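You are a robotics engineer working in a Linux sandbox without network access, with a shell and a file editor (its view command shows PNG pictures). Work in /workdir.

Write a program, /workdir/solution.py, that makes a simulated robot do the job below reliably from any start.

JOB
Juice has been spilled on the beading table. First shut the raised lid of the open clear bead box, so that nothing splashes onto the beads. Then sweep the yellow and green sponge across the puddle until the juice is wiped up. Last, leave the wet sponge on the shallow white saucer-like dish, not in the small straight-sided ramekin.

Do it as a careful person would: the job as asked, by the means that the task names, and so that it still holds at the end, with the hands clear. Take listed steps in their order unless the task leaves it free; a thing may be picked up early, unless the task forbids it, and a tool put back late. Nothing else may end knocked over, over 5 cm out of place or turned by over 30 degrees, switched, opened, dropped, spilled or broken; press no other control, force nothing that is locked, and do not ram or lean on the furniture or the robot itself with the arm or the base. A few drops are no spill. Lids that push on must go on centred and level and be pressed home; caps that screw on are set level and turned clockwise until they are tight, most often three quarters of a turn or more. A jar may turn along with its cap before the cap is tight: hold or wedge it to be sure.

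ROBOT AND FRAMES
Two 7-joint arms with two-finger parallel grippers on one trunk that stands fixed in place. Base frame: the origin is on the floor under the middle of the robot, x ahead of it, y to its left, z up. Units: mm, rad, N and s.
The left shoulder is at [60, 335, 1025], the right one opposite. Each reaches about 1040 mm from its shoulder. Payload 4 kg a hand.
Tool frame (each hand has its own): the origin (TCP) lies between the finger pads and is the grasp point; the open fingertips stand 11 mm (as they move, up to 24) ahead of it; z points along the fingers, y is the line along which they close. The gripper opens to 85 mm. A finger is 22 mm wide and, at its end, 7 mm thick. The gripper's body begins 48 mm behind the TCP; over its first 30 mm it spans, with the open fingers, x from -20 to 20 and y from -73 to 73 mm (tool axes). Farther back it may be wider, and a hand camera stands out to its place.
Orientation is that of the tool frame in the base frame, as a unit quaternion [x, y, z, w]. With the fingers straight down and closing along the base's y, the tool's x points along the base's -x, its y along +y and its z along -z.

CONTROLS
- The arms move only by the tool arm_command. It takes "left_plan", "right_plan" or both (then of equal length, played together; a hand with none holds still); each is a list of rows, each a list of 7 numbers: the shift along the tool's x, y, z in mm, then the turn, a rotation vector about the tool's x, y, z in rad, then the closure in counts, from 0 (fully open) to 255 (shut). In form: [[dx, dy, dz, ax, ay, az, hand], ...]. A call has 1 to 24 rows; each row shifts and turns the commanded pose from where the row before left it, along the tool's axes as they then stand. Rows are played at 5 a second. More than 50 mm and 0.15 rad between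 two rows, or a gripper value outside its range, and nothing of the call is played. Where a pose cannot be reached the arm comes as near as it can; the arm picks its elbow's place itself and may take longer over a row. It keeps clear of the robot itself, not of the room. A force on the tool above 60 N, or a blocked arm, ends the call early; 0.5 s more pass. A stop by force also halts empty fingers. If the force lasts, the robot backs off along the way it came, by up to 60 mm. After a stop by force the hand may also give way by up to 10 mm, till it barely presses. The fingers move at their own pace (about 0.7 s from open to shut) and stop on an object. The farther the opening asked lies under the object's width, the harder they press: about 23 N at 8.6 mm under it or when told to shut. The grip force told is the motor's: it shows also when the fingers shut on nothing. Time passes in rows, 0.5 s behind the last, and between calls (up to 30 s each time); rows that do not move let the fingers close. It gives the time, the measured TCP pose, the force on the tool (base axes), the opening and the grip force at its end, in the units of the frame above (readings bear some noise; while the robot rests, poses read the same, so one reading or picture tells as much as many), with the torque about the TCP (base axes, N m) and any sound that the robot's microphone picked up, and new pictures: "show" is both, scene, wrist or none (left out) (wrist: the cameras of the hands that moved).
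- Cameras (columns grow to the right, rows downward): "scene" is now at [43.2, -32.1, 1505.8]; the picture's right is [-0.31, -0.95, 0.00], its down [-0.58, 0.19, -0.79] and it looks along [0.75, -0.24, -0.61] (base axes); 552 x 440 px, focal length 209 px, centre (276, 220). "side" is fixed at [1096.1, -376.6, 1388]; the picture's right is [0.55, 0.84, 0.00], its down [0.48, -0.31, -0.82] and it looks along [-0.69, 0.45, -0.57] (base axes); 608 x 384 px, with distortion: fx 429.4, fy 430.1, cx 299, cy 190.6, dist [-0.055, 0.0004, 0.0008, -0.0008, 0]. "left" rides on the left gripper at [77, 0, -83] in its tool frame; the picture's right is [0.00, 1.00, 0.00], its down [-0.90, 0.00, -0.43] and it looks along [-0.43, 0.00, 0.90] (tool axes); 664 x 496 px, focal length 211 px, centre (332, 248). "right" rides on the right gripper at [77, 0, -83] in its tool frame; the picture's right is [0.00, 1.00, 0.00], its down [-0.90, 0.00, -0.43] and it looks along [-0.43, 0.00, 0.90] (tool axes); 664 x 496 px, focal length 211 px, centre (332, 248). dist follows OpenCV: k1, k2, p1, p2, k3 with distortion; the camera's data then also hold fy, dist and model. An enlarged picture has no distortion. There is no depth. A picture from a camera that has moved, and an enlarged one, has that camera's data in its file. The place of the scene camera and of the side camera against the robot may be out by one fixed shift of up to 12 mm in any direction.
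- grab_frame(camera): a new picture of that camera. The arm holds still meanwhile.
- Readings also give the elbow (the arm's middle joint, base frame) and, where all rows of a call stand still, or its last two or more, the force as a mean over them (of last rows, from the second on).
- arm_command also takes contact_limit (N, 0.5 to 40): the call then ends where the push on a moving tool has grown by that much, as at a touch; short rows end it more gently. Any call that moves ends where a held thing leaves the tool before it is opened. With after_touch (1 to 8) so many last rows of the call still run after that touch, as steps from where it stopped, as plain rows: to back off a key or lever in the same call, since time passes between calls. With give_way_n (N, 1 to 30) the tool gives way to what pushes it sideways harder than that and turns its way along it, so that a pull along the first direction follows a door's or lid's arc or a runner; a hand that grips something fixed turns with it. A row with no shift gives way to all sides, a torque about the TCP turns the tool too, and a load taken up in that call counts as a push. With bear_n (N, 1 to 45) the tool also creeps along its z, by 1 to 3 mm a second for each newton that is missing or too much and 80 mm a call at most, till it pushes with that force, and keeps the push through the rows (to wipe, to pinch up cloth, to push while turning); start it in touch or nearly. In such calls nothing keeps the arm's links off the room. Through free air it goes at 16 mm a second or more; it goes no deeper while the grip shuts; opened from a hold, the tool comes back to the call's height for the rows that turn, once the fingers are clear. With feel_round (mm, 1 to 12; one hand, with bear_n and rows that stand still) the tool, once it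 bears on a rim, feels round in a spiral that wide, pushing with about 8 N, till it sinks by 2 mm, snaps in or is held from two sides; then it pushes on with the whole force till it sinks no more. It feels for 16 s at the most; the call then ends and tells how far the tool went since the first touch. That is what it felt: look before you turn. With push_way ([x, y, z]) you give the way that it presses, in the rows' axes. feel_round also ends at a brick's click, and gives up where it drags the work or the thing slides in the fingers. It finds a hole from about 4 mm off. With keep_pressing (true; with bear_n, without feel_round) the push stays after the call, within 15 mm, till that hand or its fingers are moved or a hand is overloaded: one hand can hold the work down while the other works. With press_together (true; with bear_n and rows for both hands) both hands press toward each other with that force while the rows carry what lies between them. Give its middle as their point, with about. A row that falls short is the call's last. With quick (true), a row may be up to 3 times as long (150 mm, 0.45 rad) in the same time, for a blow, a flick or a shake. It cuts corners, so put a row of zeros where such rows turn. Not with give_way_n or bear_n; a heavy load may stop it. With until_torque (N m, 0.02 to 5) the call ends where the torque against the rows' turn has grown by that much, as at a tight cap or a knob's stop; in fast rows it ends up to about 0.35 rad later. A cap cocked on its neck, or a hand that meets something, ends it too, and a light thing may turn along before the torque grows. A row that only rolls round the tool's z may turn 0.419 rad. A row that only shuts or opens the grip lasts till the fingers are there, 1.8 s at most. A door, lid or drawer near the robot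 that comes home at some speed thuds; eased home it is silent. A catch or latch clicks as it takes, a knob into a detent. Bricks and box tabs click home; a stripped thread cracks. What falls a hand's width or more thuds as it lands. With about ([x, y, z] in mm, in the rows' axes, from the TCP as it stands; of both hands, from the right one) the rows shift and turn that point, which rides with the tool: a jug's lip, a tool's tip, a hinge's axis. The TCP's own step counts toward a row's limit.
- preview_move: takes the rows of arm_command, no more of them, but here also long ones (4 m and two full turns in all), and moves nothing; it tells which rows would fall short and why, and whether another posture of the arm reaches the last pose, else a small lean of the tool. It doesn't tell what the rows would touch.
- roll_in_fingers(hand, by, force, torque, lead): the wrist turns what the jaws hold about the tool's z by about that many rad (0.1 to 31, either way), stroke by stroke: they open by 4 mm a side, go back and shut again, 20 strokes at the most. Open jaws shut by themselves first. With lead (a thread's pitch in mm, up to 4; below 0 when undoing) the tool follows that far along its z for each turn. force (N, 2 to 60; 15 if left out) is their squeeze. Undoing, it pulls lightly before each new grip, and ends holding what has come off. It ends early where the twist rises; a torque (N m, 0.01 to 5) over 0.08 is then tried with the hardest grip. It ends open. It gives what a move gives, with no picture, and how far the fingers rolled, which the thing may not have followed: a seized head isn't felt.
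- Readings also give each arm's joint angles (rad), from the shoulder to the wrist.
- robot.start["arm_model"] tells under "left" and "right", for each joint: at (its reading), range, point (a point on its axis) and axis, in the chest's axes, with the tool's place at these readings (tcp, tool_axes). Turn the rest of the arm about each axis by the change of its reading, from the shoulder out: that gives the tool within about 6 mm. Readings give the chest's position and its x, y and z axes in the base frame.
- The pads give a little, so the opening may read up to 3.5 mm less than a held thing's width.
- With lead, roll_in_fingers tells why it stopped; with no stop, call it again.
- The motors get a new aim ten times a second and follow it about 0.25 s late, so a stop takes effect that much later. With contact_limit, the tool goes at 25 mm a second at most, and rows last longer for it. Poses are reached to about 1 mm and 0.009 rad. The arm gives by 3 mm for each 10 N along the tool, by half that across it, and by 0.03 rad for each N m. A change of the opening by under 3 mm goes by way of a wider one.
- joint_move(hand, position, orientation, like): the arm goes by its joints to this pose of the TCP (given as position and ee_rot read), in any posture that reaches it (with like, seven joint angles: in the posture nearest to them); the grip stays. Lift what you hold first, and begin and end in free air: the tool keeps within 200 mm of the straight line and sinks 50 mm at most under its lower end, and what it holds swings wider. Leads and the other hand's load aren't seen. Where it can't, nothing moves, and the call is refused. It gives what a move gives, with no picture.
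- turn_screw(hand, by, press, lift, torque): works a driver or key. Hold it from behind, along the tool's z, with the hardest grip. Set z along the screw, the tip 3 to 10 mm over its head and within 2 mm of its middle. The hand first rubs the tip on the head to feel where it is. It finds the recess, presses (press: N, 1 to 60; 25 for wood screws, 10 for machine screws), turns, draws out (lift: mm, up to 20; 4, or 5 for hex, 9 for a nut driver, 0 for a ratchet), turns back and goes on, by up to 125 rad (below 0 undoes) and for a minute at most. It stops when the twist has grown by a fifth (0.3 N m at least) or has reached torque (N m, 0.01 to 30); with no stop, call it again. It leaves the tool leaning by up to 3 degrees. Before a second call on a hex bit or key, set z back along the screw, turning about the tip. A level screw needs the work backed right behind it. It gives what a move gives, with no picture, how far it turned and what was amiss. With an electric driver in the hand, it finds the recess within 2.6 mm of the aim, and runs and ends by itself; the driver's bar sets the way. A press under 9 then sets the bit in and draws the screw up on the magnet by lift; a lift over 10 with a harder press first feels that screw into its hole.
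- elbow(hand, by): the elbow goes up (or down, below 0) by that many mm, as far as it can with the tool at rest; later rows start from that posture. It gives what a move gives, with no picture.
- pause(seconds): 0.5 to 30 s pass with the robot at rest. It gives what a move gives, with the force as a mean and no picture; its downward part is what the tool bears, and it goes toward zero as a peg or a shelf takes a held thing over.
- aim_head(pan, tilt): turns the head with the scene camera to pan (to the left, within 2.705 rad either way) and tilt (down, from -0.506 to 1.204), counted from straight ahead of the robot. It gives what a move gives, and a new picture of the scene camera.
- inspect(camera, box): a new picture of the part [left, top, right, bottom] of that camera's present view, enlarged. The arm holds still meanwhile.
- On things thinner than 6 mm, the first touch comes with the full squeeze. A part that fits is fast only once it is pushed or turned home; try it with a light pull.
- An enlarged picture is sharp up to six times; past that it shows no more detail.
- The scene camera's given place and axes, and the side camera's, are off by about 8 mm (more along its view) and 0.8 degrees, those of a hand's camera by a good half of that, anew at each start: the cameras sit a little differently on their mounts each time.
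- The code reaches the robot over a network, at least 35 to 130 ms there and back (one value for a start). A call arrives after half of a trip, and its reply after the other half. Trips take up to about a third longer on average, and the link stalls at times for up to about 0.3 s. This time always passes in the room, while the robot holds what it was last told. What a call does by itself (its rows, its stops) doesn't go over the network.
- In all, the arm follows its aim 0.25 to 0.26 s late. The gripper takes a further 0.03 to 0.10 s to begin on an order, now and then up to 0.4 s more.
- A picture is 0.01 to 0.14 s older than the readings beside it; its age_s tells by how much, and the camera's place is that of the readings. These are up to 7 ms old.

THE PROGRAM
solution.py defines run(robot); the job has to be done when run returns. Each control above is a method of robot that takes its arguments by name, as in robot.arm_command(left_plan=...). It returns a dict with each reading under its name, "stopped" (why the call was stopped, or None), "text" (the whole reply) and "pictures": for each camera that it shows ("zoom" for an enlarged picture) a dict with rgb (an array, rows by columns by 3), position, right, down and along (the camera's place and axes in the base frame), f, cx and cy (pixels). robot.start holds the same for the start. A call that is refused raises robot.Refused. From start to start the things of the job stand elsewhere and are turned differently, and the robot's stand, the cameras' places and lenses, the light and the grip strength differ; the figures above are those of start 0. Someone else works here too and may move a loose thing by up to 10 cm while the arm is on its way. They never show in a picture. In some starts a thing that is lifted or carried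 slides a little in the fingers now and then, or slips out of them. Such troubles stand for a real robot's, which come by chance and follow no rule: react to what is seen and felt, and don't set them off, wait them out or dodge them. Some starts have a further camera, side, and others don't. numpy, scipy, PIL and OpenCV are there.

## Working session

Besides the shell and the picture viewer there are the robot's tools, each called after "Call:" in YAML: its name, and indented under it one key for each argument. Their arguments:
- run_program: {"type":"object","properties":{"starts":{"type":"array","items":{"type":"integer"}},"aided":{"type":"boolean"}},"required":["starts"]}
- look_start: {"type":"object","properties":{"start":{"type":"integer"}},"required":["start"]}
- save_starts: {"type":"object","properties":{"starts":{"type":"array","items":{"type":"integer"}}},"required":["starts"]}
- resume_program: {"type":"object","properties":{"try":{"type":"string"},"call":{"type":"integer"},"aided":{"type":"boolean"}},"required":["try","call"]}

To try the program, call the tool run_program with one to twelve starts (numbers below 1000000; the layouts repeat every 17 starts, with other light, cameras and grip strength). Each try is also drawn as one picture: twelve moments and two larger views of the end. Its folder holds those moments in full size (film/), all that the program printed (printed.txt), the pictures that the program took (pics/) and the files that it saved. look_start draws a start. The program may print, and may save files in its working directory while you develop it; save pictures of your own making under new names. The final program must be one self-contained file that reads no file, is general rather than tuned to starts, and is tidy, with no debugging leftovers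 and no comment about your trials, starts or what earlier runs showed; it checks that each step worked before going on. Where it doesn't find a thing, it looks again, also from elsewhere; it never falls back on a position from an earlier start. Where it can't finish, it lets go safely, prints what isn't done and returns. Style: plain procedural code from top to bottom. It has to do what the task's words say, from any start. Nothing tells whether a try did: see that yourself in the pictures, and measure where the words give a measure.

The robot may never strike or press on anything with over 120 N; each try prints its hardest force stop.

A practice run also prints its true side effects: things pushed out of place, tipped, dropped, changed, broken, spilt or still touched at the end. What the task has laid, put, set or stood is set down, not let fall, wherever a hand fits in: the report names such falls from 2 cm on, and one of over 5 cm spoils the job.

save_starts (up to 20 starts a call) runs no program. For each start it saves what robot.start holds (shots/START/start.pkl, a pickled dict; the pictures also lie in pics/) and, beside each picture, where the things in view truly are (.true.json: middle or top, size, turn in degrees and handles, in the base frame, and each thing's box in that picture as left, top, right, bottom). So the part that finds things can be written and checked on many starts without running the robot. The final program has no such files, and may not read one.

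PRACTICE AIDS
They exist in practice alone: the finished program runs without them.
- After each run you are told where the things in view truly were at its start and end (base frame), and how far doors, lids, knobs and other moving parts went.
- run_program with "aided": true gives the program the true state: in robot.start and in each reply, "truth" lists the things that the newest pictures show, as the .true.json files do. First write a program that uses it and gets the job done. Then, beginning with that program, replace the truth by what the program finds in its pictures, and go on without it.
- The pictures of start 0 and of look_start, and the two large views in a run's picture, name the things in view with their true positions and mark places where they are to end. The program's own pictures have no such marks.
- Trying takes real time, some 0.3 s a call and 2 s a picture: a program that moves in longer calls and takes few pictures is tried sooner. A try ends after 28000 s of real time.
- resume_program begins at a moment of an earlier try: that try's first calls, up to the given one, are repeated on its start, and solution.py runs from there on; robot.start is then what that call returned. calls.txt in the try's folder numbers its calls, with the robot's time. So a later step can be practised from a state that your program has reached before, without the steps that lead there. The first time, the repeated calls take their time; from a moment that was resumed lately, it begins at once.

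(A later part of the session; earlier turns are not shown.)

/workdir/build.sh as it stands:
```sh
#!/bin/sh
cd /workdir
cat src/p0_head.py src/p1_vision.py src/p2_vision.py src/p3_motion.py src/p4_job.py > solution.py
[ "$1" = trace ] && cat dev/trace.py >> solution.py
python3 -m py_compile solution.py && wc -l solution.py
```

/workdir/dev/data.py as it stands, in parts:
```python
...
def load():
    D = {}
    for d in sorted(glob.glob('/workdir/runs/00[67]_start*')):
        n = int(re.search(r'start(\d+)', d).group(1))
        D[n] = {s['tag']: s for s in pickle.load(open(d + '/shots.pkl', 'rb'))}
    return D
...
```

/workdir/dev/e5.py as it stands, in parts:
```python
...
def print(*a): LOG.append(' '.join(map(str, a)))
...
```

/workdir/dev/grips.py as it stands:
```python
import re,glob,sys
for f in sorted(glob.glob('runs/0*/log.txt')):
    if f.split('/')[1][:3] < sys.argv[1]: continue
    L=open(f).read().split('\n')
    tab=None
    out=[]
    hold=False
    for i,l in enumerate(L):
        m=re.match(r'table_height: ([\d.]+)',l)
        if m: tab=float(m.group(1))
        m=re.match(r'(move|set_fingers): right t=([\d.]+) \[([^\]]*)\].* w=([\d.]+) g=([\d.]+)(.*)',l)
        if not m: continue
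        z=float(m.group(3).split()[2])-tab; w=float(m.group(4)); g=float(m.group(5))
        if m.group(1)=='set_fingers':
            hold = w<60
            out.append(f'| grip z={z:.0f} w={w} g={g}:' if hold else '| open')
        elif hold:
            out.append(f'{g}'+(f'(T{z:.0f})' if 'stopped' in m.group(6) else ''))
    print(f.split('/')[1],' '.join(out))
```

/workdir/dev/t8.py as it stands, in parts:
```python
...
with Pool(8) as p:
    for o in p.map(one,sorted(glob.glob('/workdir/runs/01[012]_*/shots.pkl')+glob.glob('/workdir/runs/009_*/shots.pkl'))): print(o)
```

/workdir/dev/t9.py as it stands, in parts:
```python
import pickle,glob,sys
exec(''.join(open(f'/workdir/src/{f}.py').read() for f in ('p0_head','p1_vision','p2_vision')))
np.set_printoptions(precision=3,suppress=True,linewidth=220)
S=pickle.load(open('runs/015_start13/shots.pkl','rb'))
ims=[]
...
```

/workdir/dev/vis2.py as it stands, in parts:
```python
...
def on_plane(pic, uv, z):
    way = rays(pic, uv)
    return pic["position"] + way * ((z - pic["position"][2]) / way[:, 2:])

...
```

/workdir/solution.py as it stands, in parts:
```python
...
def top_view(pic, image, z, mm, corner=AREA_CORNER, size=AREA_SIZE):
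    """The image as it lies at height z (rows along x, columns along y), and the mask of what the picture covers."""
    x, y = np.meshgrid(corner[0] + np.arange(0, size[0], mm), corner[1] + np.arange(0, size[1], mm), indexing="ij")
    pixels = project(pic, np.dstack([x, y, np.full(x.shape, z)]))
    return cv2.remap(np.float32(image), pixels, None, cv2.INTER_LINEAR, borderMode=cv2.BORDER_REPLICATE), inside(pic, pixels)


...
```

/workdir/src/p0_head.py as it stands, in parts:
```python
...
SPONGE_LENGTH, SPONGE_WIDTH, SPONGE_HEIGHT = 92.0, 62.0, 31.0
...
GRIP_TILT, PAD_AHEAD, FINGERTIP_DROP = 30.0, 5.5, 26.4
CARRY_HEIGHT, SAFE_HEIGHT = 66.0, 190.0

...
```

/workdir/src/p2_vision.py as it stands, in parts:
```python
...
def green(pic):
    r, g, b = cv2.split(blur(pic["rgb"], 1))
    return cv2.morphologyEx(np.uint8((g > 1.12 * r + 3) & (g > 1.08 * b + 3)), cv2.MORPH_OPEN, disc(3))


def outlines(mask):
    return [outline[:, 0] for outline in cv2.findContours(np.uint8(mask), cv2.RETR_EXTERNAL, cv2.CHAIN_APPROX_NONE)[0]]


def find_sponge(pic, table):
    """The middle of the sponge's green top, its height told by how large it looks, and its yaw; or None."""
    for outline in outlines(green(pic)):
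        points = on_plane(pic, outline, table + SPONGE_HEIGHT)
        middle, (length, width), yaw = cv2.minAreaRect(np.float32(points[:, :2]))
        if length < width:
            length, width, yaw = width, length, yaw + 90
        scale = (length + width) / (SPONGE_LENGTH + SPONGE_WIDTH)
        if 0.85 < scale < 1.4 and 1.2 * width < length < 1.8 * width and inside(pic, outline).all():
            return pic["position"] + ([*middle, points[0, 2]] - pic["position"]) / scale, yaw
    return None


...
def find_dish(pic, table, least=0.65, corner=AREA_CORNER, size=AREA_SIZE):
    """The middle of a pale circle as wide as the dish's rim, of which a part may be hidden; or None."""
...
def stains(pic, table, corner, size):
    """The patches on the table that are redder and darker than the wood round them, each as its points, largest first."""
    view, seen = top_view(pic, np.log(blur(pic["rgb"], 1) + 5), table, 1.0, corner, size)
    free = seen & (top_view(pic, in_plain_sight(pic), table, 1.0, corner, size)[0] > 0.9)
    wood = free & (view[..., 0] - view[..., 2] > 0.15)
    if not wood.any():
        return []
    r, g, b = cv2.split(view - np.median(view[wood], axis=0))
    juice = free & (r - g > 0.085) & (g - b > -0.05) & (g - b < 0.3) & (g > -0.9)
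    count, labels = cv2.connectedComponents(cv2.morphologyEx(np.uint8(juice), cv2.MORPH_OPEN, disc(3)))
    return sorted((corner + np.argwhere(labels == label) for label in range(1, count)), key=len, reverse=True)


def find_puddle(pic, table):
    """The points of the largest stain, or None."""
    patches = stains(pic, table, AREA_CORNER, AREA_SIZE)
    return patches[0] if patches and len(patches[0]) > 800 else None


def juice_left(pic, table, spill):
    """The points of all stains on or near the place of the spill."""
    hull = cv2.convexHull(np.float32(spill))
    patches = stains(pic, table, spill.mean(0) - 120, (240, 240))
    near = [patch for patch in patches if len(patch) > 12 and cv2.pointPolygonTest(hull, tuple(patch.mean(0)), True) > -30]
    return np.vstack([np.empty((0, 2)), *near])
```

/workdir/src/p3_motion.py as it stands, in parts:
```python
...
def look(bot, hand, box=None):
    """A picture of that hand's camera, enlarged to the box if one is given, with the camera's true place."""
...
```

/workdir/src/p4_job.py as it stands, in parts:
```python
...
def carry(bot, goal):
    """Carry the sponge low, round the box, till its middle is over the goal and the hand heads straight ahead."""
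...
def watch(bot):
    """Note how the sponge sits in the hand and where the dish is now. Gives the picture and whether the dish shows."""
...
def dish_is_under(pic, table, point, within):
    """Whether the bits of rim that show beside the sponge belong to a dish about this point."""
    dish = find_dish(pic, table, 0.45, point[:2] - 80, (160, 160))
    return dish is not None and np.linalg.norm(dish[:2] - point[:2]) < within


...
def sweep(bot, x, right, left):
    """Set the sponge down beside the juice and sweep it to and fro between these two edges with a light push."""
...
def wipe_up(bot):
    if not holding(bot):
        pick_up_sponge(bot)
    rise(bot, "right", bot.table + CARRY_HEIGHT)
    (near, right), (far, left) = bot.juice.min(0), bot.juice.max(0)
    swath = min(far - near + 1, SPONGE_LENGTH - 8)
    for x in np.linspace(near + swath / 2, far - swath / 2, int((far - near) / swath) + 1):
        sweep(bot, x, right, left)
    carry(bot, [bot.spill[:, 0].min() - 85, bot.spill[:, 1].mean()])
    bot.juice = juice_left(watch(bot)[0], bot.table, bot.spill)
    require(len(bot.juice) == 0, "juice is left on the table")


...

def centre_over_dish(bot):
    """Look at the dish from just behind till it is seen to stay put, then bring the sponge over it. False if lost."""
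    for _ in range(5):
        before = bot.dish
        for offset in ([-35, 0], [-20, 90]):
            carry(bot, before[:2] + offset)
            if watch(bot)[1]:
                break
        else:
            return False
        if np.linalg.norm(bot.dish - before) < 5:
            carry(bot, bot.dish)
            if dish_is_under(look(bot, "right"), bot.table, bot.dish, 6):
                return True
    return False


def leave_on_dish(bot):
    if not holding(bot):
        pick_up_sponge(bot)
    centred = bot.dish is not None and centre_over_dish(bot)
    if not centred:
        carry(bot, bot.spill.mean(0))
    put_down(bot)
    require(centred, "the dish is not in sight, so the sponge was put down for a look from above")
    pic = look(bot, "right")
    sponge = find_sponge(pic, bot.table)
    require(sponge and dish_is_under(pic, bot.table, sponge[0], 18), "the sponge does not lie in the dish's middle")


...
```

View /tmp/a.png

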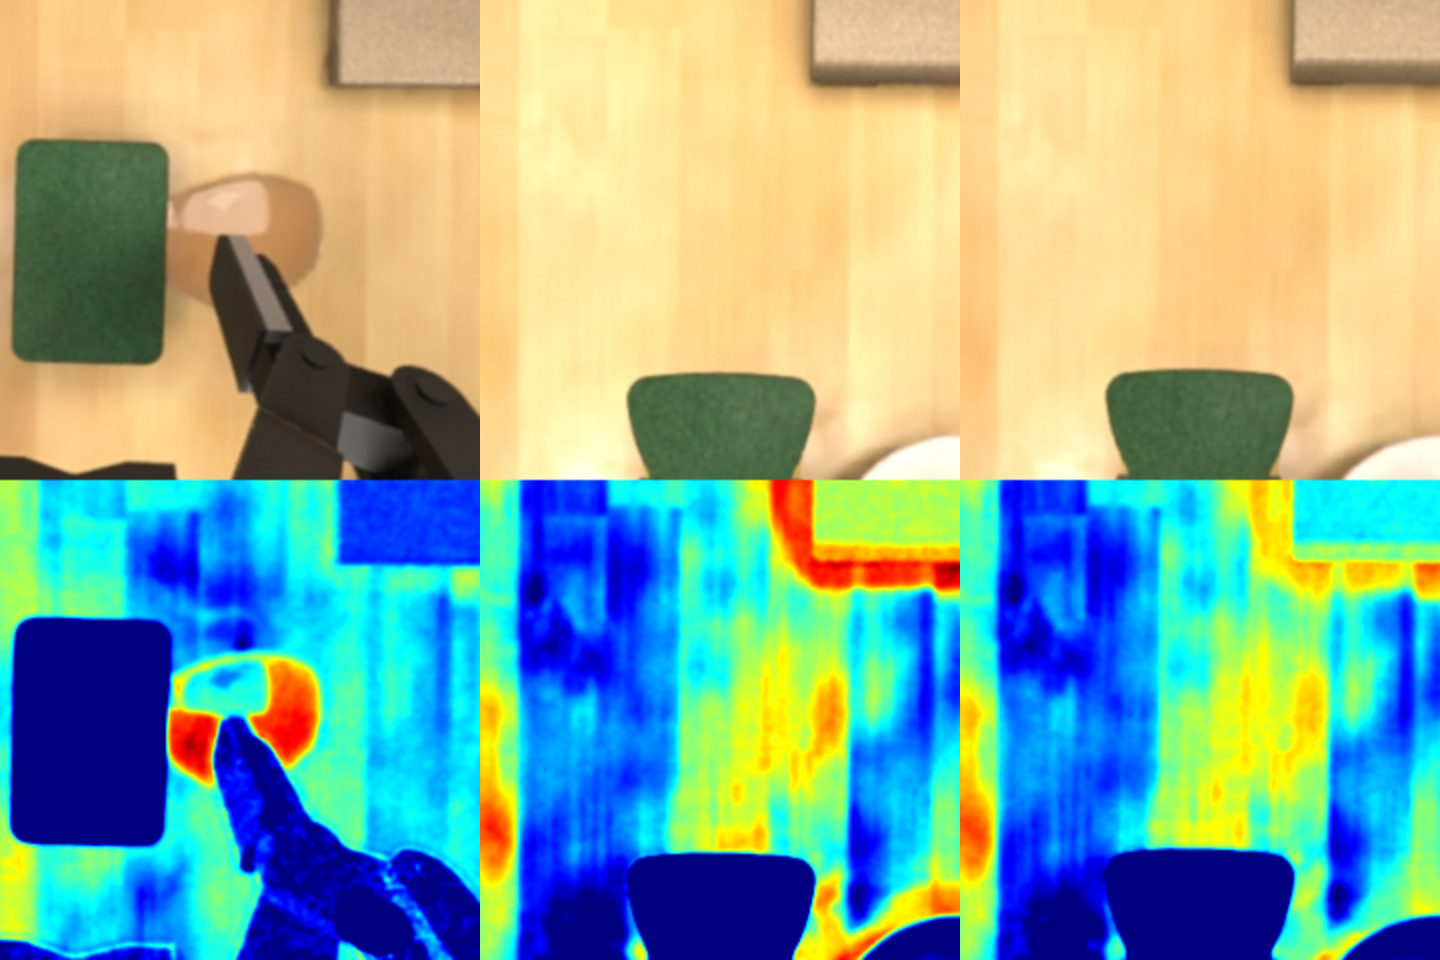

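```bash
cd /workdir && cat > dev/t10.py <<'E'
import pickle,glob,sys,re
from multiprocessing import Pool
SRC=''.join(open(f'/workdir/src/{f}.py').read() for f in ('p0_head','p1_vision','p2_vision'))
exec(SRC.replace('& (g > -0.9)','& (g > -0.9) & (g < DARK)'))
np.set_printoptions(precision=0,suppress=True,linewidth=220)
cv2.setNumThreads(1)
def gain(pic,k): return dict(pic,rgb=np.uint8(np.clip(pic['rgb']*k,0,255)))
def one(f):
    global DARK
    S=pickle.load(open(f,'rb')); L=open(f.replace('shots.pkl','log.txt')).read()
    m=re.search(r'look: #(\d+)\n(?:find.*\n)*?find_puddle: \(',L); c=re.findall(r'look: #(\d+)\n(?:held.*\n|find.*\n)*juice_left',L)
    if not m or not c: return None
    s=S[int(m.group(1))]; k=S[int(c[0])]; spill=k['spill']; o=f.split('/')[3]+f" R={np.percentile(s['pic']['rgb'][...,0],60):.0f}/{np.percentile(k['pic']['rgb'][...,0],70):.0f}"
    ref=np.r_[spill.min(0),spill.max(0)]
    for DARK in (9,-0.15,-0.2):
        o+=f' |D{DARK}'
        for g in (1,1.2):
            p=find_puddle(gain(s['pic'],g),s['table']); j=juice_left(gain(k['pic'],g),k['table'],spill)
            o+=f" [{'None' if p is None else f'{len(p)}/{np.abs(np.r_[p.min(0),p.max(0)]-ref).max():.0f}'} j{len(j)}]"
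    return o
with Pool(2) as p:
    for o in p.map(one,sorted(glob.glob('/workdir/runs/01*/shots.pkl')+glob.glob('/workdir/runs/009_*/shots.pkl'))):
        if o: print(o)
E
python3 dev/t10.py
```

```text
009_start52 R=188/222 |D9 [4655/0 j0] [4662/0 j0] |D-0.15 [4655/0 j0] [4662/0 j0] |D-0.2 [4655/0 j0] [4662/0 j0]
009_start53 R=188/234 |D9 [4462/0 j0] [4472/0 j0] |D-0.15 [4462/0 j0] [4472/0 j0] |D-0.2 [4462/0 j0] [4472/0 j0]
009_start54 R=190/228 |D9 [4737/0 j0] [4738/0 j0] |D-0.15 [4737/0 j0] [4738/0 j0] |D-0.2 [4737/0 j0] [4738/0 j0]
009_start56 R=214/254 |D9 [4497/0 j0] [4519/0 j0] |D-0.15 [4497/0 j0] [4519/0 j0] |D-0.2 [4497/0 j0] [4519/0 j0]
009_start57 R=216/223 |D9 [4767/0 j0] [4961/1 j107] |D-0.15 [4767/0 j0] [4961/1 j0] |D-0.2 [4767/0 j0] [4961/1 j0]
009_start58 R=180/209 |D9 [4597/0 j0] [4604/0 j0] |D-0.15 [4597/0 j0] [4604/0 j0] |D-0.2 [4597/0 j0] [4604/0 j0]
010_start72 R=142/162 |D9 [4442/0 j0] [4447/1 j0] |D-0.15 [4442/0 j0] [4447/1 j0] |D-0.2 [4442/0 j0] [4447/1 j0]
010_start73 R=220/227 |D9 [4482/0 j0] [4647/1 j0] |D-0.15 [4482/0 j0] [4647/1 j0] |D-0.2 [4482/0 j0] [4647/1 j0]
010_start76 R=228/248 |D9 [4563/0 j0] [4874/2 j0] |D-0.15 [4563/0 j0] [4874/2 j0] |D-0.2 [4563/0 j0] [4850/2 j0]
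010_start77 R=164/189 |D9 [4679/0 j0] [4693/0 j0] |D-0.15 [4679/0 j0] [4693/0 j0] |D-0.2 [4679/0 j0] [4693/0 j0]
010_start78 R=190/204 |D9 [4530/0 j0] [4535/1 j0] |D-0.15 [4530/0 j0] [4535/1 j0] |D-0.2 [4530/0 j0] [4535/1 j0]
010_start79 R=183/190 |D9 [4592/0 j0] [4597/0 j0] |D-0.15 [4592/0 j0] [4597/0 j0] |D-0.2 [4592/0 j0] [4597/0 j0]
010_start80 R=214/250 |D9 [4596/0 j0] [4645/1 j411] |D-0.15 [4596/0 j0] [4645/1 j0] |D-0.2 [4596/0 j0] [4645/1 j0]
010_start81 R=207/248 |D9 [4827/0 j0] [4820/1 j49] |D-0.15 [4827/0 j0] [4820/1 j0] |D-0.2 [4827/0 j0] [4820/1 j0]
010_start82 R=192/229 |D9 [4500/0 j0] [4515/0 j84] |D-0.15 [4500/0 j0] [4515/0 j0] |D-0.2 [4500/0 j0] [4515/0 j0]
010_start83 R=179/192 |D9 [4632/0 j0] [4644/0 j0] |D-0.15 [4632/0 j0] [4644/0 j0] |D-0.2 [4632/0 j0] [4644/0 j0]
010_start84 R=174/182 |D9 [4485/0 j0] [4494/0 j0] |D-0.15 [4485/0 j0] [4494/0 j0] |D-0.2 [4485/0 j0] [4494/0 j0]
011_start102 R=199/242 |D9 [3806/0 j0] [3820/0 j0] |D-0.15 [3806/0 j0] [3820/0 j0] |D-0.2 [3793/0 j0] [3808/0 j0]
011_start119 R=188/205 |D9 [3634/0 j0] [3634/0 j0] |D-0.15 [3634/0 j0] [3634/0 j0] |D-0.2 [3625/0 j0] [3626/0 j0]
011_start18 R=234/229 |D9 [4624/0 j0] [5255/208 j0] |D-0.15 [4624/0 j0] [4962/2 j0] |D-0.2 [4624/0 j0] [4875/2 j0]
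011_start19 R=180/203 |D9 [4397/0 j0] [4409/1 j0] |D-0.15 [4397/0 j0] [4409/1 j0] |D-0.2 [4397/0 j0] [4409/1 j0]
011_start23 R=196/241 |D9 [4836/0 j0] [4846/0 j0] |D-0.15 [4836/0 j0] [4846/0 j0] |D-0.2 [4836/0 j0] [4846/0 j0]
011_start33 R=172/196 |D9 [4453/0 j0] [4456/0 j0] |D-0.15 [4453/0 j0] [4456/0 j0] |D-0.2 [4453/0 j0] [4456/0 j0]
011_start68 R=185/206 |D9 [3797/0 j0] [3809/0 j0] |D-0.15 [3797/0 j0] [3809/0 j0] |D-0.2 [3795/0 j0] [3807/0 j0]
011_start85 R=194/201 |D9 [3764/0 j0] [3771/1 j0] |D-0.15 [3764/0 j0] [3771/1 j0] |D-0.2 [3737/0 j0] [3744/1 j0]
012_start136 R=179/198 |D9 [3879/0 j0] [3889/1 j0] |D-0.15 [3879/0 j0] [3889/1 j0] |D-0.2 [3858/0 j0] [3871/1 j0]
012_start153 R=238/254 |D9 [3778/0 j0] [7041/337 j0] |D-0.15 [3778/0 j0] [4990/338 j0] |D-0.2 [3769/0 j0] [4282/6 j0]
012_start170 R=199/242 |D9 [3917/0 j0] [3931/0 j0] |D-0.15 [3917/0 j0] [3931/0 j0] |D-0.2 [3902/0 j0] [3915/0 j0]
012_start85 R=193/196 |D9 [3776/0 j0] [3777/0 j0] |D-0.15 [3776/0 j0] [3777/0 j0] |D-0.2 [3745/0 j0] [3747/0 j0]
013_start1 R=157/176 |D9 [4661/0 j0] [4669/0 j0] |D-0.15 [4661/0 j0] [4669/0 j0] |D-0.2 [4661/0 j0] [4669/0 j0]
013_start3 R=175/215 |D9 [4700/0 j0] [4705/0 j0] |D-0.15 [4700/0 j0] [4705/0 j0] |D-0.2 [4700/0 j0] [4705/0 j0]
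013_start5 R=199/219 |D9 [4494/0 j0] [4501/0 j0] |D-0.15 [4494/0 j0] [4501/0 j0] |D-0.2 [4494/0 j0] [4501/0 j0]
013_start7 R=175/216 |D9 [4648/0 j0] [4661/1 j0] |D-0.15 [4648/0 j0] [4661/1 j0] |D-0.2 [4648/0 j0] [4661/1 j0]
013_start9 R=181/234 |D9 [4725/0 j0] [4734/0 j0] |D-0.15 [4725/0 j0] [4734/0 j0] |D-0.2 [4725/0 j0] [4734/0 j0]
014_start10 R=179/205 |D9 [4531/0 j0] [4540/0 j0] |D-0.15 [4531/0 j0] [4540/0 j0] |D-0.2 [4531/0 j0] [4540/0 j0]
014_start12 R=204/243 |D9 [4553/0 j0] [4558/0 j0] |D-0.15 [4553/0 j0] [4558/0 j0] |D-0.2 [4553/0 j0] [4558/0 j0]
014_start15 R=216/245 |D9 [4701/0 j0] [4846/1 j0] |D-0.15 [4701/0 j0] [4846/1 j0] |D-0.2 [4701/0 j0] [4846/1 j0]
014_start3 R=197/235 |D9 [4674/0 j0] [4682/0 j0] |D-0.15 [4674/0 j0] [4682/0 j0] |D-0.2 [4674/0 j0] [4682/0 j0]
015_start0 R=210/255 |D9 [3775/0 j0] [3788/0 j0] |D-0.15 [3775/0 j0] [3788/0 j0] |D-0.2 [3770/0 j0] [3782/0 j0]
015_start1 R=163/192 |D9 [4672/0 j0] [4677/0 j0] |D-0.15 [4672/0 j0] [4677/0 j0] |D-0.2 [4672/0 j0] [4677/0 j0]
015_start11 R=172/215 |D9 [4616/0 j0] [4635/0 j0] |D-0.15 [4616/0 j0] [4635/0 j0] |D-0.2 [4616/0 j0] [4635/0 j0]
015_start13 R=250/255 |D9 [4825/0 j63] [5455/3 j0] |D-0.15 [4825/0 j0] [5324/2 j0] |D-0.2 [4825/0 j0] [5211/2 j0]
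015_start2 R=208/213 |D9 [4350/0 j0] [4357/0 j0] |D-0.15 [4350/0 j0] [4357/0 j0] |D-0.2 [4350/0 j0] [4357/0 j0]
015_start4 R=195/224 |D9 [4470/0 j0] [4484/0 j0] |D-0.15 [4470/0 j0] [4484/0 j0] |D-0.2 [4470/0 j0] [4484/0 j0]
015_start6 R=168/189 |D9 [4791/0 j0] [4800/0 j0] |D-0.15 [4791/0 j0] [4800/0 j0] |D-0.2 [4791/0 j0] [4800/0 j0]
015_start8 R=210/227 |D9 [4563/0 j0] [4570/0 j0] |D-0.15 [4563/0 j0] [4570/0 j0] |D-0.2 [4563/0 j0] [4570/0 j0]
```

```bash
cd /workdir && python3 - <<'E'
p='src/p2_vision.py'
s=open(p).read()
s=s.replace('& (g - b < 0.3) & (g > -0.9)','& (g - b < 0.3) & (g > -0.9) & (g < -0.2)')
open(p,'w').write(s)
p='src/p4_job.py'
s=open(p).read()
old='''    swath = min(far - near + 1, SPONGE_LENGTH - 8)
    for x in np.linspace(near + swath / 2, far - swath / 2, int((far - near) / swath) + 1):
        sweep(bot, x, right, left)
'''
new='''    middle, swath = (bot.spill[:, 0].min() + bot.spill[:, 0].max()) / 2, SPONGE_LENGTH - 8
    first, last = min(near + swath / 2, middle), max(far - swath / 2, middle)
    for x in np.linspace(first, last, int(np.ceil((last - first) / swath)) + 1):
        sweep(bot, x, right, left)
'''
assert old in s
open(p,'w').write(s.replace(old,new))
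E
cat > dev/t11.py <<'E'
import pickle,glob,sys,re
from multiprocessing import Pool
exec(''.join(open(f'/workdir/src/{f}.py').read() for f in ('p0_head','p1_vision','p2_vision')))
np.set_printoptions(precision=0,suppress=True,linewidth=220)
cv2.setNumThreads(1)
def gain(pic,k): return dict(pic,rgb=np.uint8(np.clip(pic['rgb']*np.array(k),0,255)))
G={'1':1,'1.15':1.15,'1.3':1.3,'.6':0.6,'warm':[1.12,1,.88],'cool':[.88,1,1.12],'grn':[.95,1.07,.95],'mag':[1.05,.93,1.05]}
def one(f):
    S=pickle.load(open(f,'rb')); L=open(f.replace('shots.pkl','log.txt')).read()
    m=re.search(r'look: #(\d+)\n(?:find.*\n)*?find_puddle: \(',L); c=re.findall(r'look: #(\d+)\n(?:held.*\n|find.*\n)*juice_left',L)
    if not m or not c: return None
    s=S[int(m.group(1))]; k=S[int(c[0])]; spill=k['spill']; T=s['table']
    ref=np.r_[spill.min(0),spill.max(0)]; d0=find_dish(s['pic'],T); s0=find_sponge(s['pic'],T); bad=[]
    u,e=S[-2],S[-1]; h=S[int(m.group(1))+1]; h0=find_sponge(h['pic'],T)
    for n,g in G.items():
        P=gain(s['pic'],g)
        p=find_puddle(P,T); j=juice_left(gain(k['pic'],g),T,spill); d=find_dish(P,T); sp=find_sponge(P,T); hs=find_sponge(gain(h['pic'],g),T)
        if p is None or np.abs(np.r_[p.min(0),p.max(0)]-ref).max()>8: bad.append(f"{n}:puddle{'None' if p is None else np.r_[p.min(0),p.max(0)]-ref}")
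        if len(j): bad.append(f'{n}:j{len(j)}')
        if d is None or np.linalg.norm(d-d0)>4: bad.append(f'{n}:dish{None if d is None else d-d0}')
        if sp is None or np.linalg.norm(sp[0][:2]-s0[0][:2])>6: bad.append(f'{n}:sponge{None if sp is None else sp[0]-s0[0]}')
        if hs is None or np.linalg.norm(hs[0]-h0[0])>6: bad.append(f'{n}:hover{None if hs is None else hs[0]-h0[0]}')
        d=find_dish(gain(u['pic'],g),T,0.45,u['dish'][:2]-80,(160,160))
        if d is None or np.linalg.norm(d-u['dish'])>6: bad.append(f'{n}:under')
        d=find_dish(gain(e['pic'],g),T,0.45,u['dish'][:2]-80,(160,160))
        if d is None or np.linalg.norm(d-u['dish'])>8 or not find_sponge(gain(e['pic'],g),T): bad.append(f'{n}:end')
    return f.split('/')[3]+f" R={np.percentile(s['pic']['rgb'][...,0],60):.0f} "+' '.join(bad)
with Pool(2) as p:
    for o in p.map(one,sorted(glob.glob('/workdir/runs/01*/shots.pkl')+glob.glob('/workdir/runs/009_*/shots.pkl'))):
        if o: print(o)
E
time python3 dev/t11.py
```

```text
009_start52 R=188 
009_start53 R=188 
009_start54 R=190 
009_start56 R=214 
009_start57 R=216 
009_start58 R=180 grn:sponge[-108.   50.   53.]
010_start72 R=142 grn:sponge[ 4. -6. 19.]
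010_start73 R=220 
010_start76 R=228 
010_start77 R=164 
010_start78 R=190 grn:sponge[  2. -11.  19.] grn:hover[-1.  1.  6.] mag:sponge[ -2.   7. -13.]
010_start79 R=183 
010_start80 R=214 
010_start81 R=207 
010_start82 R=192 
010_start83 R=179 
010_start84 R=174 
011_start102 R=199 
011_start119 R=188 
011_start18 R=234 
011_start19 R=180 
011_start23 R=196 
011_start33 R=172 
011_start68 R=185 
011_start85 R=194 
012_start136 R=179 
012_start153 R=238 1.3:under 1.3:end
012_start170 R=199 
012_start85 R=193 
013_start1 R=157 
013_start3 R=175 1.3:under
013_start5 R=199 1.3:under
013_start7 R=175 
013_start9 R=181 
014_start10 R=179 warm:sponge[ -1.   6. -11.] grn:sponge[ 3. -9. 17.] mag:sponge[ -2.   8. -15.]
014_start12 R=204 
014_start15 R=216 
014_start3 R=197 
015_start0 R=210 
015_start1 R=163 
015_start11 R=172 
015_start13 R=250 
015_start2 R=208 
015_start4 R=195 grn:sponge[ 4. -6. 18.]
015_start6 R=168 
015_start8 R=210 
real	2m41.846s
user	4m20.980s
sys	0m31.179s
```

```bash
cd /workdir && python3 - <<'E'
p='src/p2_vision.py'
s=open(p).read()
old='''    for outline in outlines(green(pic)):
        points = on_plane(pic, outline, table + SPONGE_HEIGHT)
'''
new='''    for outline in sorted(outlines(green(pic)), key=lambda outline: -greenness(pic, outline)):
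        points = on_plane(pic, outline, table + SPONGE_HEIGHT)
'''
assert old in s
s=s.replace(old,new)
old='''def find_sponge(pic, table):'''
new='''def greenness(pic, outline):
    patch = cv2.fillPoly(np.zeros(pic["rgb"].shape[:2], np.uint8), [outline], 1)
    r, g, b, _ = cv2.mean(pic["rgb"], patch)
    return g / (max(r, b) + 3)


def find_sponge(pic, table):'''
s=s.replace(old,new)
open(p,'w').write(s)

p='src/p4_job.py'
s=open(p).read()
old=s[s.index('def centre_over_dish'):s.index('def leave_on_dish')]
new='''def centre_over_dish(bot):
    """Look at the dish from just behind till it is seen to stay put, then bring the sponge over it. False if lost."""
    steady = 0
    for _ in range(5):
        before = bot.dish
        for offset in ([-35, 0], [-20, 90]):
            carry(bot, before[:2] + offset)
            if watch(bot)[1]:
                break
        else:
            return False
        steady = steady + 1 if np.linalg.norm(bot.dish - before) < 5 else 0
        if steady:
            carry(bot, bot.dish)
            if steady > 1 or dish_is_under(look(bot, "right"), bot.table, bot.dish, 6):
                return True
    return False


'''
s=s.replace(old,new)
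open(p,'w').write(s)
p='src/p0_head.py'
s=open(p).read()
s=s.replace('CARRY_HEIGHT, SAFE_HEIGHT = 66.0, 190.0','CARRY_HEIGHT, SAFE_HEIGHT = 74.0, 190.0')
open(p,'w').write(s)
E
python3 - <<'E'
import pickle
exec(''.join(open(f'/workdir/src/{f}.py').read() for f in ('p0_head','p1_vision','p2_vision')))
s=pickle.load(open('/workdir/runs/009_start58/shots.pkl','rb'))[4]
P=dict(s['pic'],rgb=np.uint8(np.clip(s['pic']['rgb']*np.array([.95,1.07,.95]),0,255)))
print(find_sponge(s['pic'],s['table']),find_sponge(P,s['table']),sorted([(len(o),round(greenness(P,o),2)) for o in outlines(green(P))])[-5:])
cv2.imwrite('/tmp/a.png',np.hstack([P['rgb'][...,::-1],cv2.cvtColor(green(P)*255,cv2.COLOR_GRAY2BGR)]))
E
./build.sh trace
```

```text
(array([585.95171635,  10.09493466, 772.23154197]), 106.94749069213867) (array([586.65062129,   7.44198907, 784.49780783]), 106.91774559020996) [(217, 1.1), (222, 1.1), (222, 1.59), (438, 1.1), (446, 1.09)]
781 solution.py
```

View /tmp/a.png

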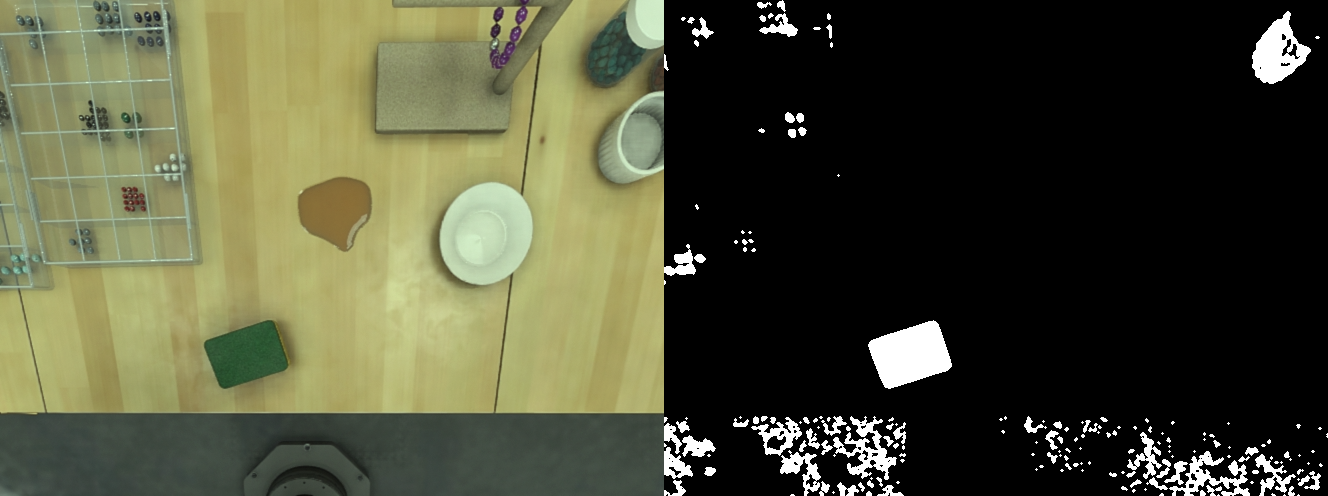

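Call:
run_program:
  starts: [204,205,206,207,208,209,210,211,212]

```text
start 204: the program ran to its end; ended at 113 s after 53 calls; force stops 0; side effects: none; picture: runs/016_start204/film.png
truly, at the start (base frame, mm): far bead box lid middle [771.0, 6.0, 864.0], turned to 100.0 degrees (shut 0.0, open 115.0); sponge middle [666.0, -31.0, 756.0]; repair dish middle [537.0, -231.0, 752.0], turned 115.0 degrees
truly, at the end (base frame, mm): far bead box lid middle [772.0, 110.0, 778.0], turned to -0.0 degrees (shut 0.0, open 115.0); sponge middle [537.0, -231.0, 779.0]; repair dish middle [537.0, -231.0, 752.0], turned 115.0 degrees; short bracelet bar middle [552.0, 552.0, 803.0], turned -142.0 degrees; bracelet price sign middle [562.0, 548.0, 804.0], turned -142.0 degrees; blue link middle [686.0, 617.0, 908.0], turned to 0.0 degrees (shut 0.0, open 75.0); blue link middle [650.0, 625.0, 886.0], turned to 0.0 degrees (shut 0.0, open 75.0); navy blue bead middle [621.0, 313.0, 748.0], turned 2.0 degrees; navy blue bead middle [632.0, 324.0, 748.0], turned -158.0 degrees; aqua bead middle [623.0, 288.0, 749.0], turned -98.0 degrees; aqua bead middle [623.0, 276.0, 749.0], turned -109.0 degrees; blue link middle [723.0, 636.0, 924.0], turned to 0.0 degrees (shut 0.0, open 75.0); aqua bead middle [637.0, 288.0, 749.0], turned 11.0 degrees; blue link middle [622.0, 649.0, 857.0], turned to 0.0 degrees (shut 0.0, open 75.0); aqua bead middle [637.0, 278.0, 749.0], turned 172.0 degrees; aqua bead middle [635.0, 262.0, 749.0], turned 0.0 degrees
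truly, parts that move: far bead box lid turns from 0 (shut) to 115 (open) degrees: 100 at the start, -0 to 100 on the way, -0 at the end; blue link turns from 0 (shut) to 75 (open) degrees: 0 at the start, 0 to 0 on the way, 0 at the end; blue link turns from 0 (shut) to 75 (open) degrees: 0 at the start, 0 to 0 on the way, 0 at the end; blue link turns from 0 (shut) to 75 (open) degrees: 0 at the start, 0 to 0 on the way, 0 at the end; blue link turns from 0 (shut) to 75 (open) degrees: 0 at the start, 0 to 0 on the way, 0 at the end; silver link turns from 0 (shut) to 75 (open) degrees: 0 at the start, 0 to 0 on the way, 0 at the end; near bead box lid turns from 0 (shut) to 115 (open) degrees: -0 at the start, -0 to -0 on the way, -0 at the end; blue link turns from 0 (shut) to 75 (open) degrees: 0 at the start, 0 to 0 on the way, 0 at the end

start 205: the program ran to its end; ended at 114 s after 53 calls; force stops 0; side effects: none; picture: runs/016_start205/film.png
truly, at the start (base frame, mm): far bead box lid middle [821.0, 105.0, 864.0], turned to 100.0 degrees (shut 0.0, open 115.0); sponge middle [626.0, 64.0, 756.0]; repair dish middle [555.0, -132.0, 752.0], turned 39.0 degrees
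truly, at the end (base frame, mm): far bead box lid middle [821.0, 208.0, 778.0], turned to -0.0 degrees (shut 0.0, open 115.0); sponge middle [552.0, -132.0, 779.0]; repair dish middle [555.0, -132.0, 752.0], turned 39.0 degrees; short bracelet bar middle [602.0, 652.0, 803.0], turned -142.0 degrees
truly, parts that move: far bead box lid turns from 0 (shut) to 115 (open) degrees: 100 at the start, -0 to 100 on the way, -0 at the end; near bead box lid turns from 0 (shut) to 115 (open) degrees: -0 at the start, -0 to -0 on the way, -0 at the end

start 206: the program ran to its end; ended at 113 s after 53 calls; force stops 0; side effects: none; picture: runs/016_start206/film.png
truly, at the start (base frame, mm): far bead box lid middle [771.0, 55.0, 864.0], turned to 100.0 degrees (shut 0.0, open 115.0); sponge middle [495.0, -80.0, 756.0]; repair dish middle [526.0, -210.0, 752.0], turned -177.0 degrees
truly, at the end (base frame, mm): far bead box lid middle [771.0, 158.0, 778.0], turned to -0.0 degrees (shut 0.0, open 115.0); sponge middle [524.0, -209.0, 779.0]; repair dish middle [526.0, -210.0, 752.0], turned -177.0 degrees; short bracelet bar middle [552.0, 602.0, 803.0], turned -142.0 degrees; aqua bead middle [623.0, 326.0, 749.0], turned -109.0 degrees; bracelet price sign middle [562.0, 598.0, 804.0], turned -142.0 degrees; silver link middle [848.0, 556.0, 1078.0], turned to -0.1 degrees (shut 0.0, open 75.0); aqua bead middle [635.0, 312.0, 749.0], turned 0.0 degrees; aqua bead middle [635.0, 297.0, 749.0], turned -35.0 degrees; aqua bead middle [636.0, 285.0, 749.0], turned 71.0 degrees; aqua bead middle [648.0, 296.0, 749.0], turned 44.0 degrees; aqua bead middle [649.0, 271.0, 749.0], turned -119.0 degrees; blue link middle [686.0, 667.0,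 908.0], turned to 0.0 degrees (shut 0.0, open 75.0); blue link middle [650.0, 675.0, 886.0], turned to 0.0 degrees (shut 0.0, open 75.0); near bead box lid middle [743.0, 348.0, 778.0], turned to -0.0 degrees (shut 0.0, open 115.0)
truly, parts that move: far bead box lid turns from 0 (shut) to 115 (open) degrees: 100 at the start, -0 to 100 on the way, -0 at the end; silver link turns from 0 (shut) to 75 (open) degrees: -0.1 at the start, -0.1 to -0.1 on the way, -0.1 at the end; blue link turns from 0 (shut) to 75 (open) degrees: 0 at the start, 0 to 0 on the way, 0 at the end; blue link turns from 0 (shut) to 75 (open) degrees: 0 at the start, 0 to 0 on the way, 0 at the end; near bead box lid turns from 0 (shut) to 115 (open) degrees: -0 at the start, -0 to -0 on the way, -0 at the end

start 207: the program ran to its end; ended at 115 s after 52 calls; force stops 0; side effects: none; picture: runs/016_start207/film.png
truly, at the start (base frame, mm): far bead box lid middle [871.0, 55.0, 864.0], turned to 100.0 degrees (shut 0.0, open 115.0); sponge middle [633.0, 68.0, 756.0]; repair dish middle [678.0, -272.0, 752.0], turned 105.0 degrees
truly, at the end (base frame, mm): far bead box lid middle [872.0, 160.0, 778.0], turned to -0.0 degrees (shut 0.0, open 115.0); sponge middle [676.0, -274.0, 779.0]; repair dish middle [678.0, -272.0, 752.0], turned 105.0 degrees; short bracelet bar middle [652.0, 602.0, 803.0], turned -142.0 degrees
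truly, parts that move: far bead box lid turns from 0 (shut) to 115 (open) degrees: 100 at the start, -0 to 100 on the way, -0 at the end; near bead box lid turns from 0 (shut) to 115 (open) degrees: -0 at the start, -0 to -0 on the way, -0 at the end

start 208: the program ran to its end; ended at 116 s after 53 calls; force stops 0; side effects: none; picture: runs/016_start208/film.png
truly, at the start (base frame, mm): far bead box lid middle [771.0, 55.0, 864.0], turned to 100.0 degrees (shut 0.0, open 115.0); sponge middle [485.0, 67.0, 756.0]; repair dish middle [628.0, -253.0, 752.0], turned 37.0 degrees
truly, at the end (base frame, mm): far bead box lid middle [771.0, 157.0, 778.0], turned to -0.0 degrees (shut 0.0, open 115.0); sponge middle [626.0, -253.0, 779.0]; repair dish middle [628.0, -253.0, 752.0], turned 37.0 degrees; short bracelet bar middle [552.0, 602.0, 803.0], turned -142.0 degrees; aqua bead middle [623.0, 326.0, 749.0], turned -109.0 degrees; bracelet price sign middle [562.0, 598.0, 804.0], turned -142.0 degrees; aqua bead middle [637.0, 328.0, 749.0], turned 172.0 degrees; aqua bead middle [635.0, 312.0, 749.0], turned 0.0 degrees; aqua bead middle [635.0, 297.0, 749.0], turned -35.0 degrees; aqua bead middle [636.0, 285.0, 749.0], turned 71.0 degrees; aqua bead middle [651.0, 325.0, 749.0], turned -108.0 degrees; aqua bead middle [648.0, 296.0, 749.0], turned 44.0 degrees; aqua bead middle [649.0, 271.0, 749.0], turned -119.0 degrees; blue link middle [686.0, 667.0, 908.0], turned to 0.0 degrees (shut 0.0, open 75.0); blue link middle [650.0, 675.0, 886.0], turned to 0.0 degrees (shut 0.0, open 75.0); near bead box lid middle [743.0, 348.0, 778.0], turned to -0.0 degrees (shut 0.0, open 115.0)
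truly, parts that move: far bead box lid turns from 0 (shut) to 115 (open) degrees: 100 at the start, -0 to 100 on the way, -0 at the end; blue link turns from 0 (shut) to 75 (open) degrees: 0 at the start, 0 to 0 on the way, 0 at the end; blue link turns from 0 (shut) to 75 (open) degrees: 0 at the start, 0 to 0 on the way, 0 at the end; near bead box lid turns from 0 (shut) to 115 (open) degrees: -0 at the start, -0 to -0 on the way, -0 at the end

start 209: the program ran to its end; ended at 112 s after 51 calls; force stops 0; side effects: none; picture: runs/016_start209/film.png
truly, at the start (base frame, mm): far bead box lid middle [771.0, 105.0, 864.0], turned to 100.0 degrees (shut 0.0, open 115.0); sponge middle [524.0, -60.0, 756.0]; repair dish middle [647.0, -196.0, 752.0], turned -166.0 degrees
truly, at the end (base frame, mm): far bead box lid middle [773.0, 210.0, 778.0], turned to -0.0 degrees (shut 0.0, open 115.0); sponge middle [649.0, -193.0, 779.0]; repair dish middle [647.0, -196.0, 752.0], turned -166.0 degrees; short bracelet bar middle [552.0, 652.0, 803.0], turned -142.0 degrees; grey bead middle [671.0, 278.0, 748.0], turned -44.0 degrees; grey bead middle [661.0, 258.0, 748.0], turned 10.0 degrees; near bead box lid middle [743.0, 398.0, 778.0], turned to -0.0 degrees (shut 0.0, open 115.0)
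truly, parts that move: far bead box lid turns from 0 (shut) to 115 (open) degrees: 100 at the start, -0 to 100 on the way, -0 at the end; near bead box lid turns from 0 (shut) to 115 (open) degrees: -0 at the start, -0 to -0 on the way, -0 at the end

start 210: the program ran to its end; ended at 115 s after 53 calls; force stops 0; side effects: none; picture: runs/016_start210/film.png
truly, at the start (base frame, mm): far bead box lid middle [871.0, 5.0, 864.0], turned to 100.0 degrees (shut 0.0, open 115.0); sponge middle [664.0, -62.0, 756.0]; repair dish middle [798.0, -314.0, 752.0], turned 80.0 degrees
truly, at the end (base frame, mm): far bead box lid middle [872.0, 110.0, 778.0], turned to -0.0 degrees (shut 0.0, open 115.0); sponge middle [796.0, -314.0, 779.0]; repair dish middle [798.0, -314.0, 752.0], turned 80.0 degrees; short bracelet bar middle [652.0, 552.0, 803.0], turned -142.0 degrees; bracelet price sign middle [662.0, 548.0, 804.0], turned -142.0 degrees
truly, parts that move: far bead box lid turns from 0 (shut) to 115 (open) degrees: 100 at the start, -0 to 100 on the way, -0 at the end; near bead box lid turns from 0 (shut) to 115 (open) degrees: -0 at the start, -0 to -0 on the way, -0 at the end

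start 211: the program ran to its end; ended at 123 s after 51 calls; force stops 0; side effects: none; picture: runs/016_start211/film.png
truly, at the start (base frame, mm): far bead box lid middle [821.0, 55.0, 864.0], turned to 100.0 degrees (shut 0.0, open 115.0); sponge middle [582.0, 13.0, 756.0]; repair dish middle [720.0, -277.0, 752.0], turned 87.0 degrees
truly, at the end (base frame, mm): far bead box lid middle [822.0, 160.0, 778.0], turned to -0.0 degrees (shut 0.0, open 115.0); sponge middle [717.0, -277.0, 778.0]; repair dish middle [720.0, -277.0, 752.0], turned 87.0 degrees; short bracelet bar middle [602.0, 602.0, 803.0], turned -142.0 degrees; bracelet price sign middle [612.0, 598.0, 804.0], turned -142.0 degrees; aqua bead middle [685.0, 312.0, 749.0], turned 0.0 degrees; aqua bead middle [685.0, 297.0, 749.0], turned -35.0 degrees
truly, parts that move: far bead box lid turns from 0 (shut) to 115 (open) degrees: 100 at the start, -0 to 100 on the way, -0 at the end; near bead box lid turns from 0 (shut) to 115 (open) degrees: -0 at the start, -0 to -0 on the way, -0 at the end; tool drawer slides from 0 (shut) to 340 (open) mm: 0 at the start, 0 to 0 on the way, 0 at the end

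start 212: the program ran to its end; ended at 118 s after 52 calls; force stops 0; side effects: none; picture: runs/016_start212/film.png
truly, at the start (base frame, mm): far bead box lid middle [821.0, 55.0, 864.0], turned to 100.0 degrees (shut 0.0, open 115.0); sponge middle [544.0, -160.0, 756.0]; repair dish middle [754.0, -255.0, 752.0], turned 90.0 degrees
truly, at the end (base frame, mm): far bead box lid middle [822.0, 158.0, 778.0], turned to -0.0 degrees (shut 0.0, open 115.0); sponge middle [752.0, -254.0, 779.0]; repair dish middle [754.0, -255.0, 752.0], turned 90.0 degrees; short bracelet bar middle [602.0, 602.0, 803.0], turned -142.0 degrees; bracelet price sign middle [612.0, 598.0, 804.0], turned -142.0 degrees; aqua bead middle [685.0, 312.0, 749.0], turned 0.0 degrees; aqua bead middle [685.0, 297.0, 749.0], turned -35.0 degrees
truly, parts that move: far bead box lid turns from 0 (shut) to 115 (open) degrees: 100 at the start, -0 to 100 on the way, -0 at the end; near bead box lid turns from 0 (shut) to 115 (open) degrees: -0 at the start, -0 to -0 on the way, -0 at the end
```

```bash
cd /workdir && python3 dev/grips.py 016 && python3 - <<'E'
import pickle,glob,re
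exec(''.join(open(f'/workdir/src/{f}.py').read() for f in ('p0_head','p1_vision','p2_vision')))
rows=[]
for f in sorted(glob.glob('runs/016_*/shots.pkl')):
    S=pickle.load(open(f,'rb')); L=open(f.replace('shots.pkl','log.txt')).read()
    m=re.search(r'look: #(\d+)\n(?:find.*\n)*?find_puddle: \(',L); c=re.findall(r'look: #(\d+)\n(?:held.*\n|find.*\n)*juice_left',L)
    s=S[int(m.group(1))]; k=S[int(c[0])]; cor=k['spill'].mean(0)-90
    u=S[-2]
    print(f.split('/')[1],'under passes at',[t for t in (.45,.55,.65,.75) if find_dish(u['pic'],u['table'],t,u['dish'][:2]-80,(160,160)) is not None])
    rows.append(np.vstack([np.uint8(top_view(x['pic'],x['pic']['rgb'],k['table'],1.0,cor,(180,180))[0])[::-1,::-1,::-1] for x in (s,k)]))
cv2.imwrite('/tmp/a.png',np.hstack(rows))
E
cat > dev/fault_blind.py <<'E'


# ---- development test: one of the things is never found
_run2 = run
def run(robot):
    global find_dish, find_open_box, find_puddle
    x = [t for t in robot.start["truth"] if t["name"] == "repair dish"][0]
    x = (x.get("middle") or x.get("centre"))[0]
    if x < 560:
        print("TEST no dish"); find_dish = lambda *a, **k: None
    elif x < 700:
        print("TEST no box"); find_open_box = lambda *a, **k: None
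    else:
        print("TEST no puddle"); find_puddle = lambda *a, **k: None
    _run2(robot)
E
head -c 600 shots/0/pics/000_scene.true.json 2>/dev/null || ls shots/0 shots/0/pics; ./build.sh trace && cat dev/fault_blind.py >> solution.py
```

```text
016_start204 | grip z=26 w=42.7 g=8.2: 6.0 5.9 6.6 6.5 6.8(T29) 7.1 7.3 7.1 7.2 6.1 5.9 6.7 6.2 7.2(T47) | open
016_start205 | grip z=30 w=43.6 g=7.2: 5.5 5.1 8.3(T34) 5.7 5.8 6.3 6.2 5.3 5.3 5.6 5.6 5.4(T52) | open
016_start206 | grip z=30 w=43.7 g=7.0: 5.7 5.3 5.4(T33) 6.0 6.7 6.4 6.4 5.5 5.6 5.2 5.4 5.6(T52) | open
016_start207 | grip z=30 w=43.6 g=6.7: 5.9 5.4 5.7 5.6(T33) 6.0 6.3 6.3 6.9 6.1 5.5 5.5 5.7 6.4(T52) | open
016_start208 | grip z=29 w=41.1 g=7.8: 6.3 5.9 6.7(T34) 6.8 7.1 6.6 7.3 6.4 6.2 6.1 6.2 6.6(T52) | open
016_start209 | grip z=30 w=44.0 g=6.8: 5.0 6.0 5.5(T34) 6.2 6.5 6.2 6.5 5.2 5.6 5.1 4.6 6.0(T53) | open
016_start210 | grip z=32 w=44.7 g=7.2: 5.5 5.9 5.6(T36) 6.3 6.7 6.4 6.5 5.8 5.5 5.4 5.1 5.7(T54) | open
016_start211 | grip z=31 w=44.2 g=6.8: 5.8 5.6 6.7(T34) 6.6 5.9 6.3 7.0 6.1 5.9 5.7 5.5 6.5(T53) | open
016_start212 | grip z=30 w=43.1 g=7.7: 5.9 5.9 5.8 6.6(T34) 6.7 6.6 6.7 6.8 5.7 6.0 5.1 5.9 6.3(T53) | open
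016_start204 under passes at [0.45, 0.55]
016_start205 under passes at [0.45, 0.55]
016_start206 under passes at [0.45, 0.55]
016_start207 under passes at [0.45, 0.55]
016_start208 under passes at [0.45, 0.55]
016_start209 under passes at [0.45, 0.55]
016_start210 under passes at [0.45, 0.55]
016_start211 under passes at [0.45, 0.55]
016_start212 under passes at [0.45, 0.55]
{"time_s": 0.0, "things": [{"name": "far bead box lid", "centre": [771.0, 5.0, 864.0], "handles": [[701.0, -8.0, 951.0]], "moves": "turns", "axis": [1.0, 0.0, 0.0], "pivot": [771.0, 22.0, 777.0], "now": 100.0, "shut_open": [0.0, 115.0], "box": [211, 207, 218, 275]}, {"name": "sponge", "centre": [666.0, -31.0, 756.0], "corners": [[714.0, -7.0, 743.0], [626.0, 5.0, 757.0], [618.0, -55.0, 743.0], [706.0, -67.0, 743.0]], "top_z": 772.0, "box": [221, 260, 238, 283]}, {"name": "repair dish", "centre": [537.0, -231.0, 752.0], "size": [110.0, 110.0, 24.0], "yaw": 115.0, "tilt": 0, "foot_top_z": [740.0781 solution.py
```

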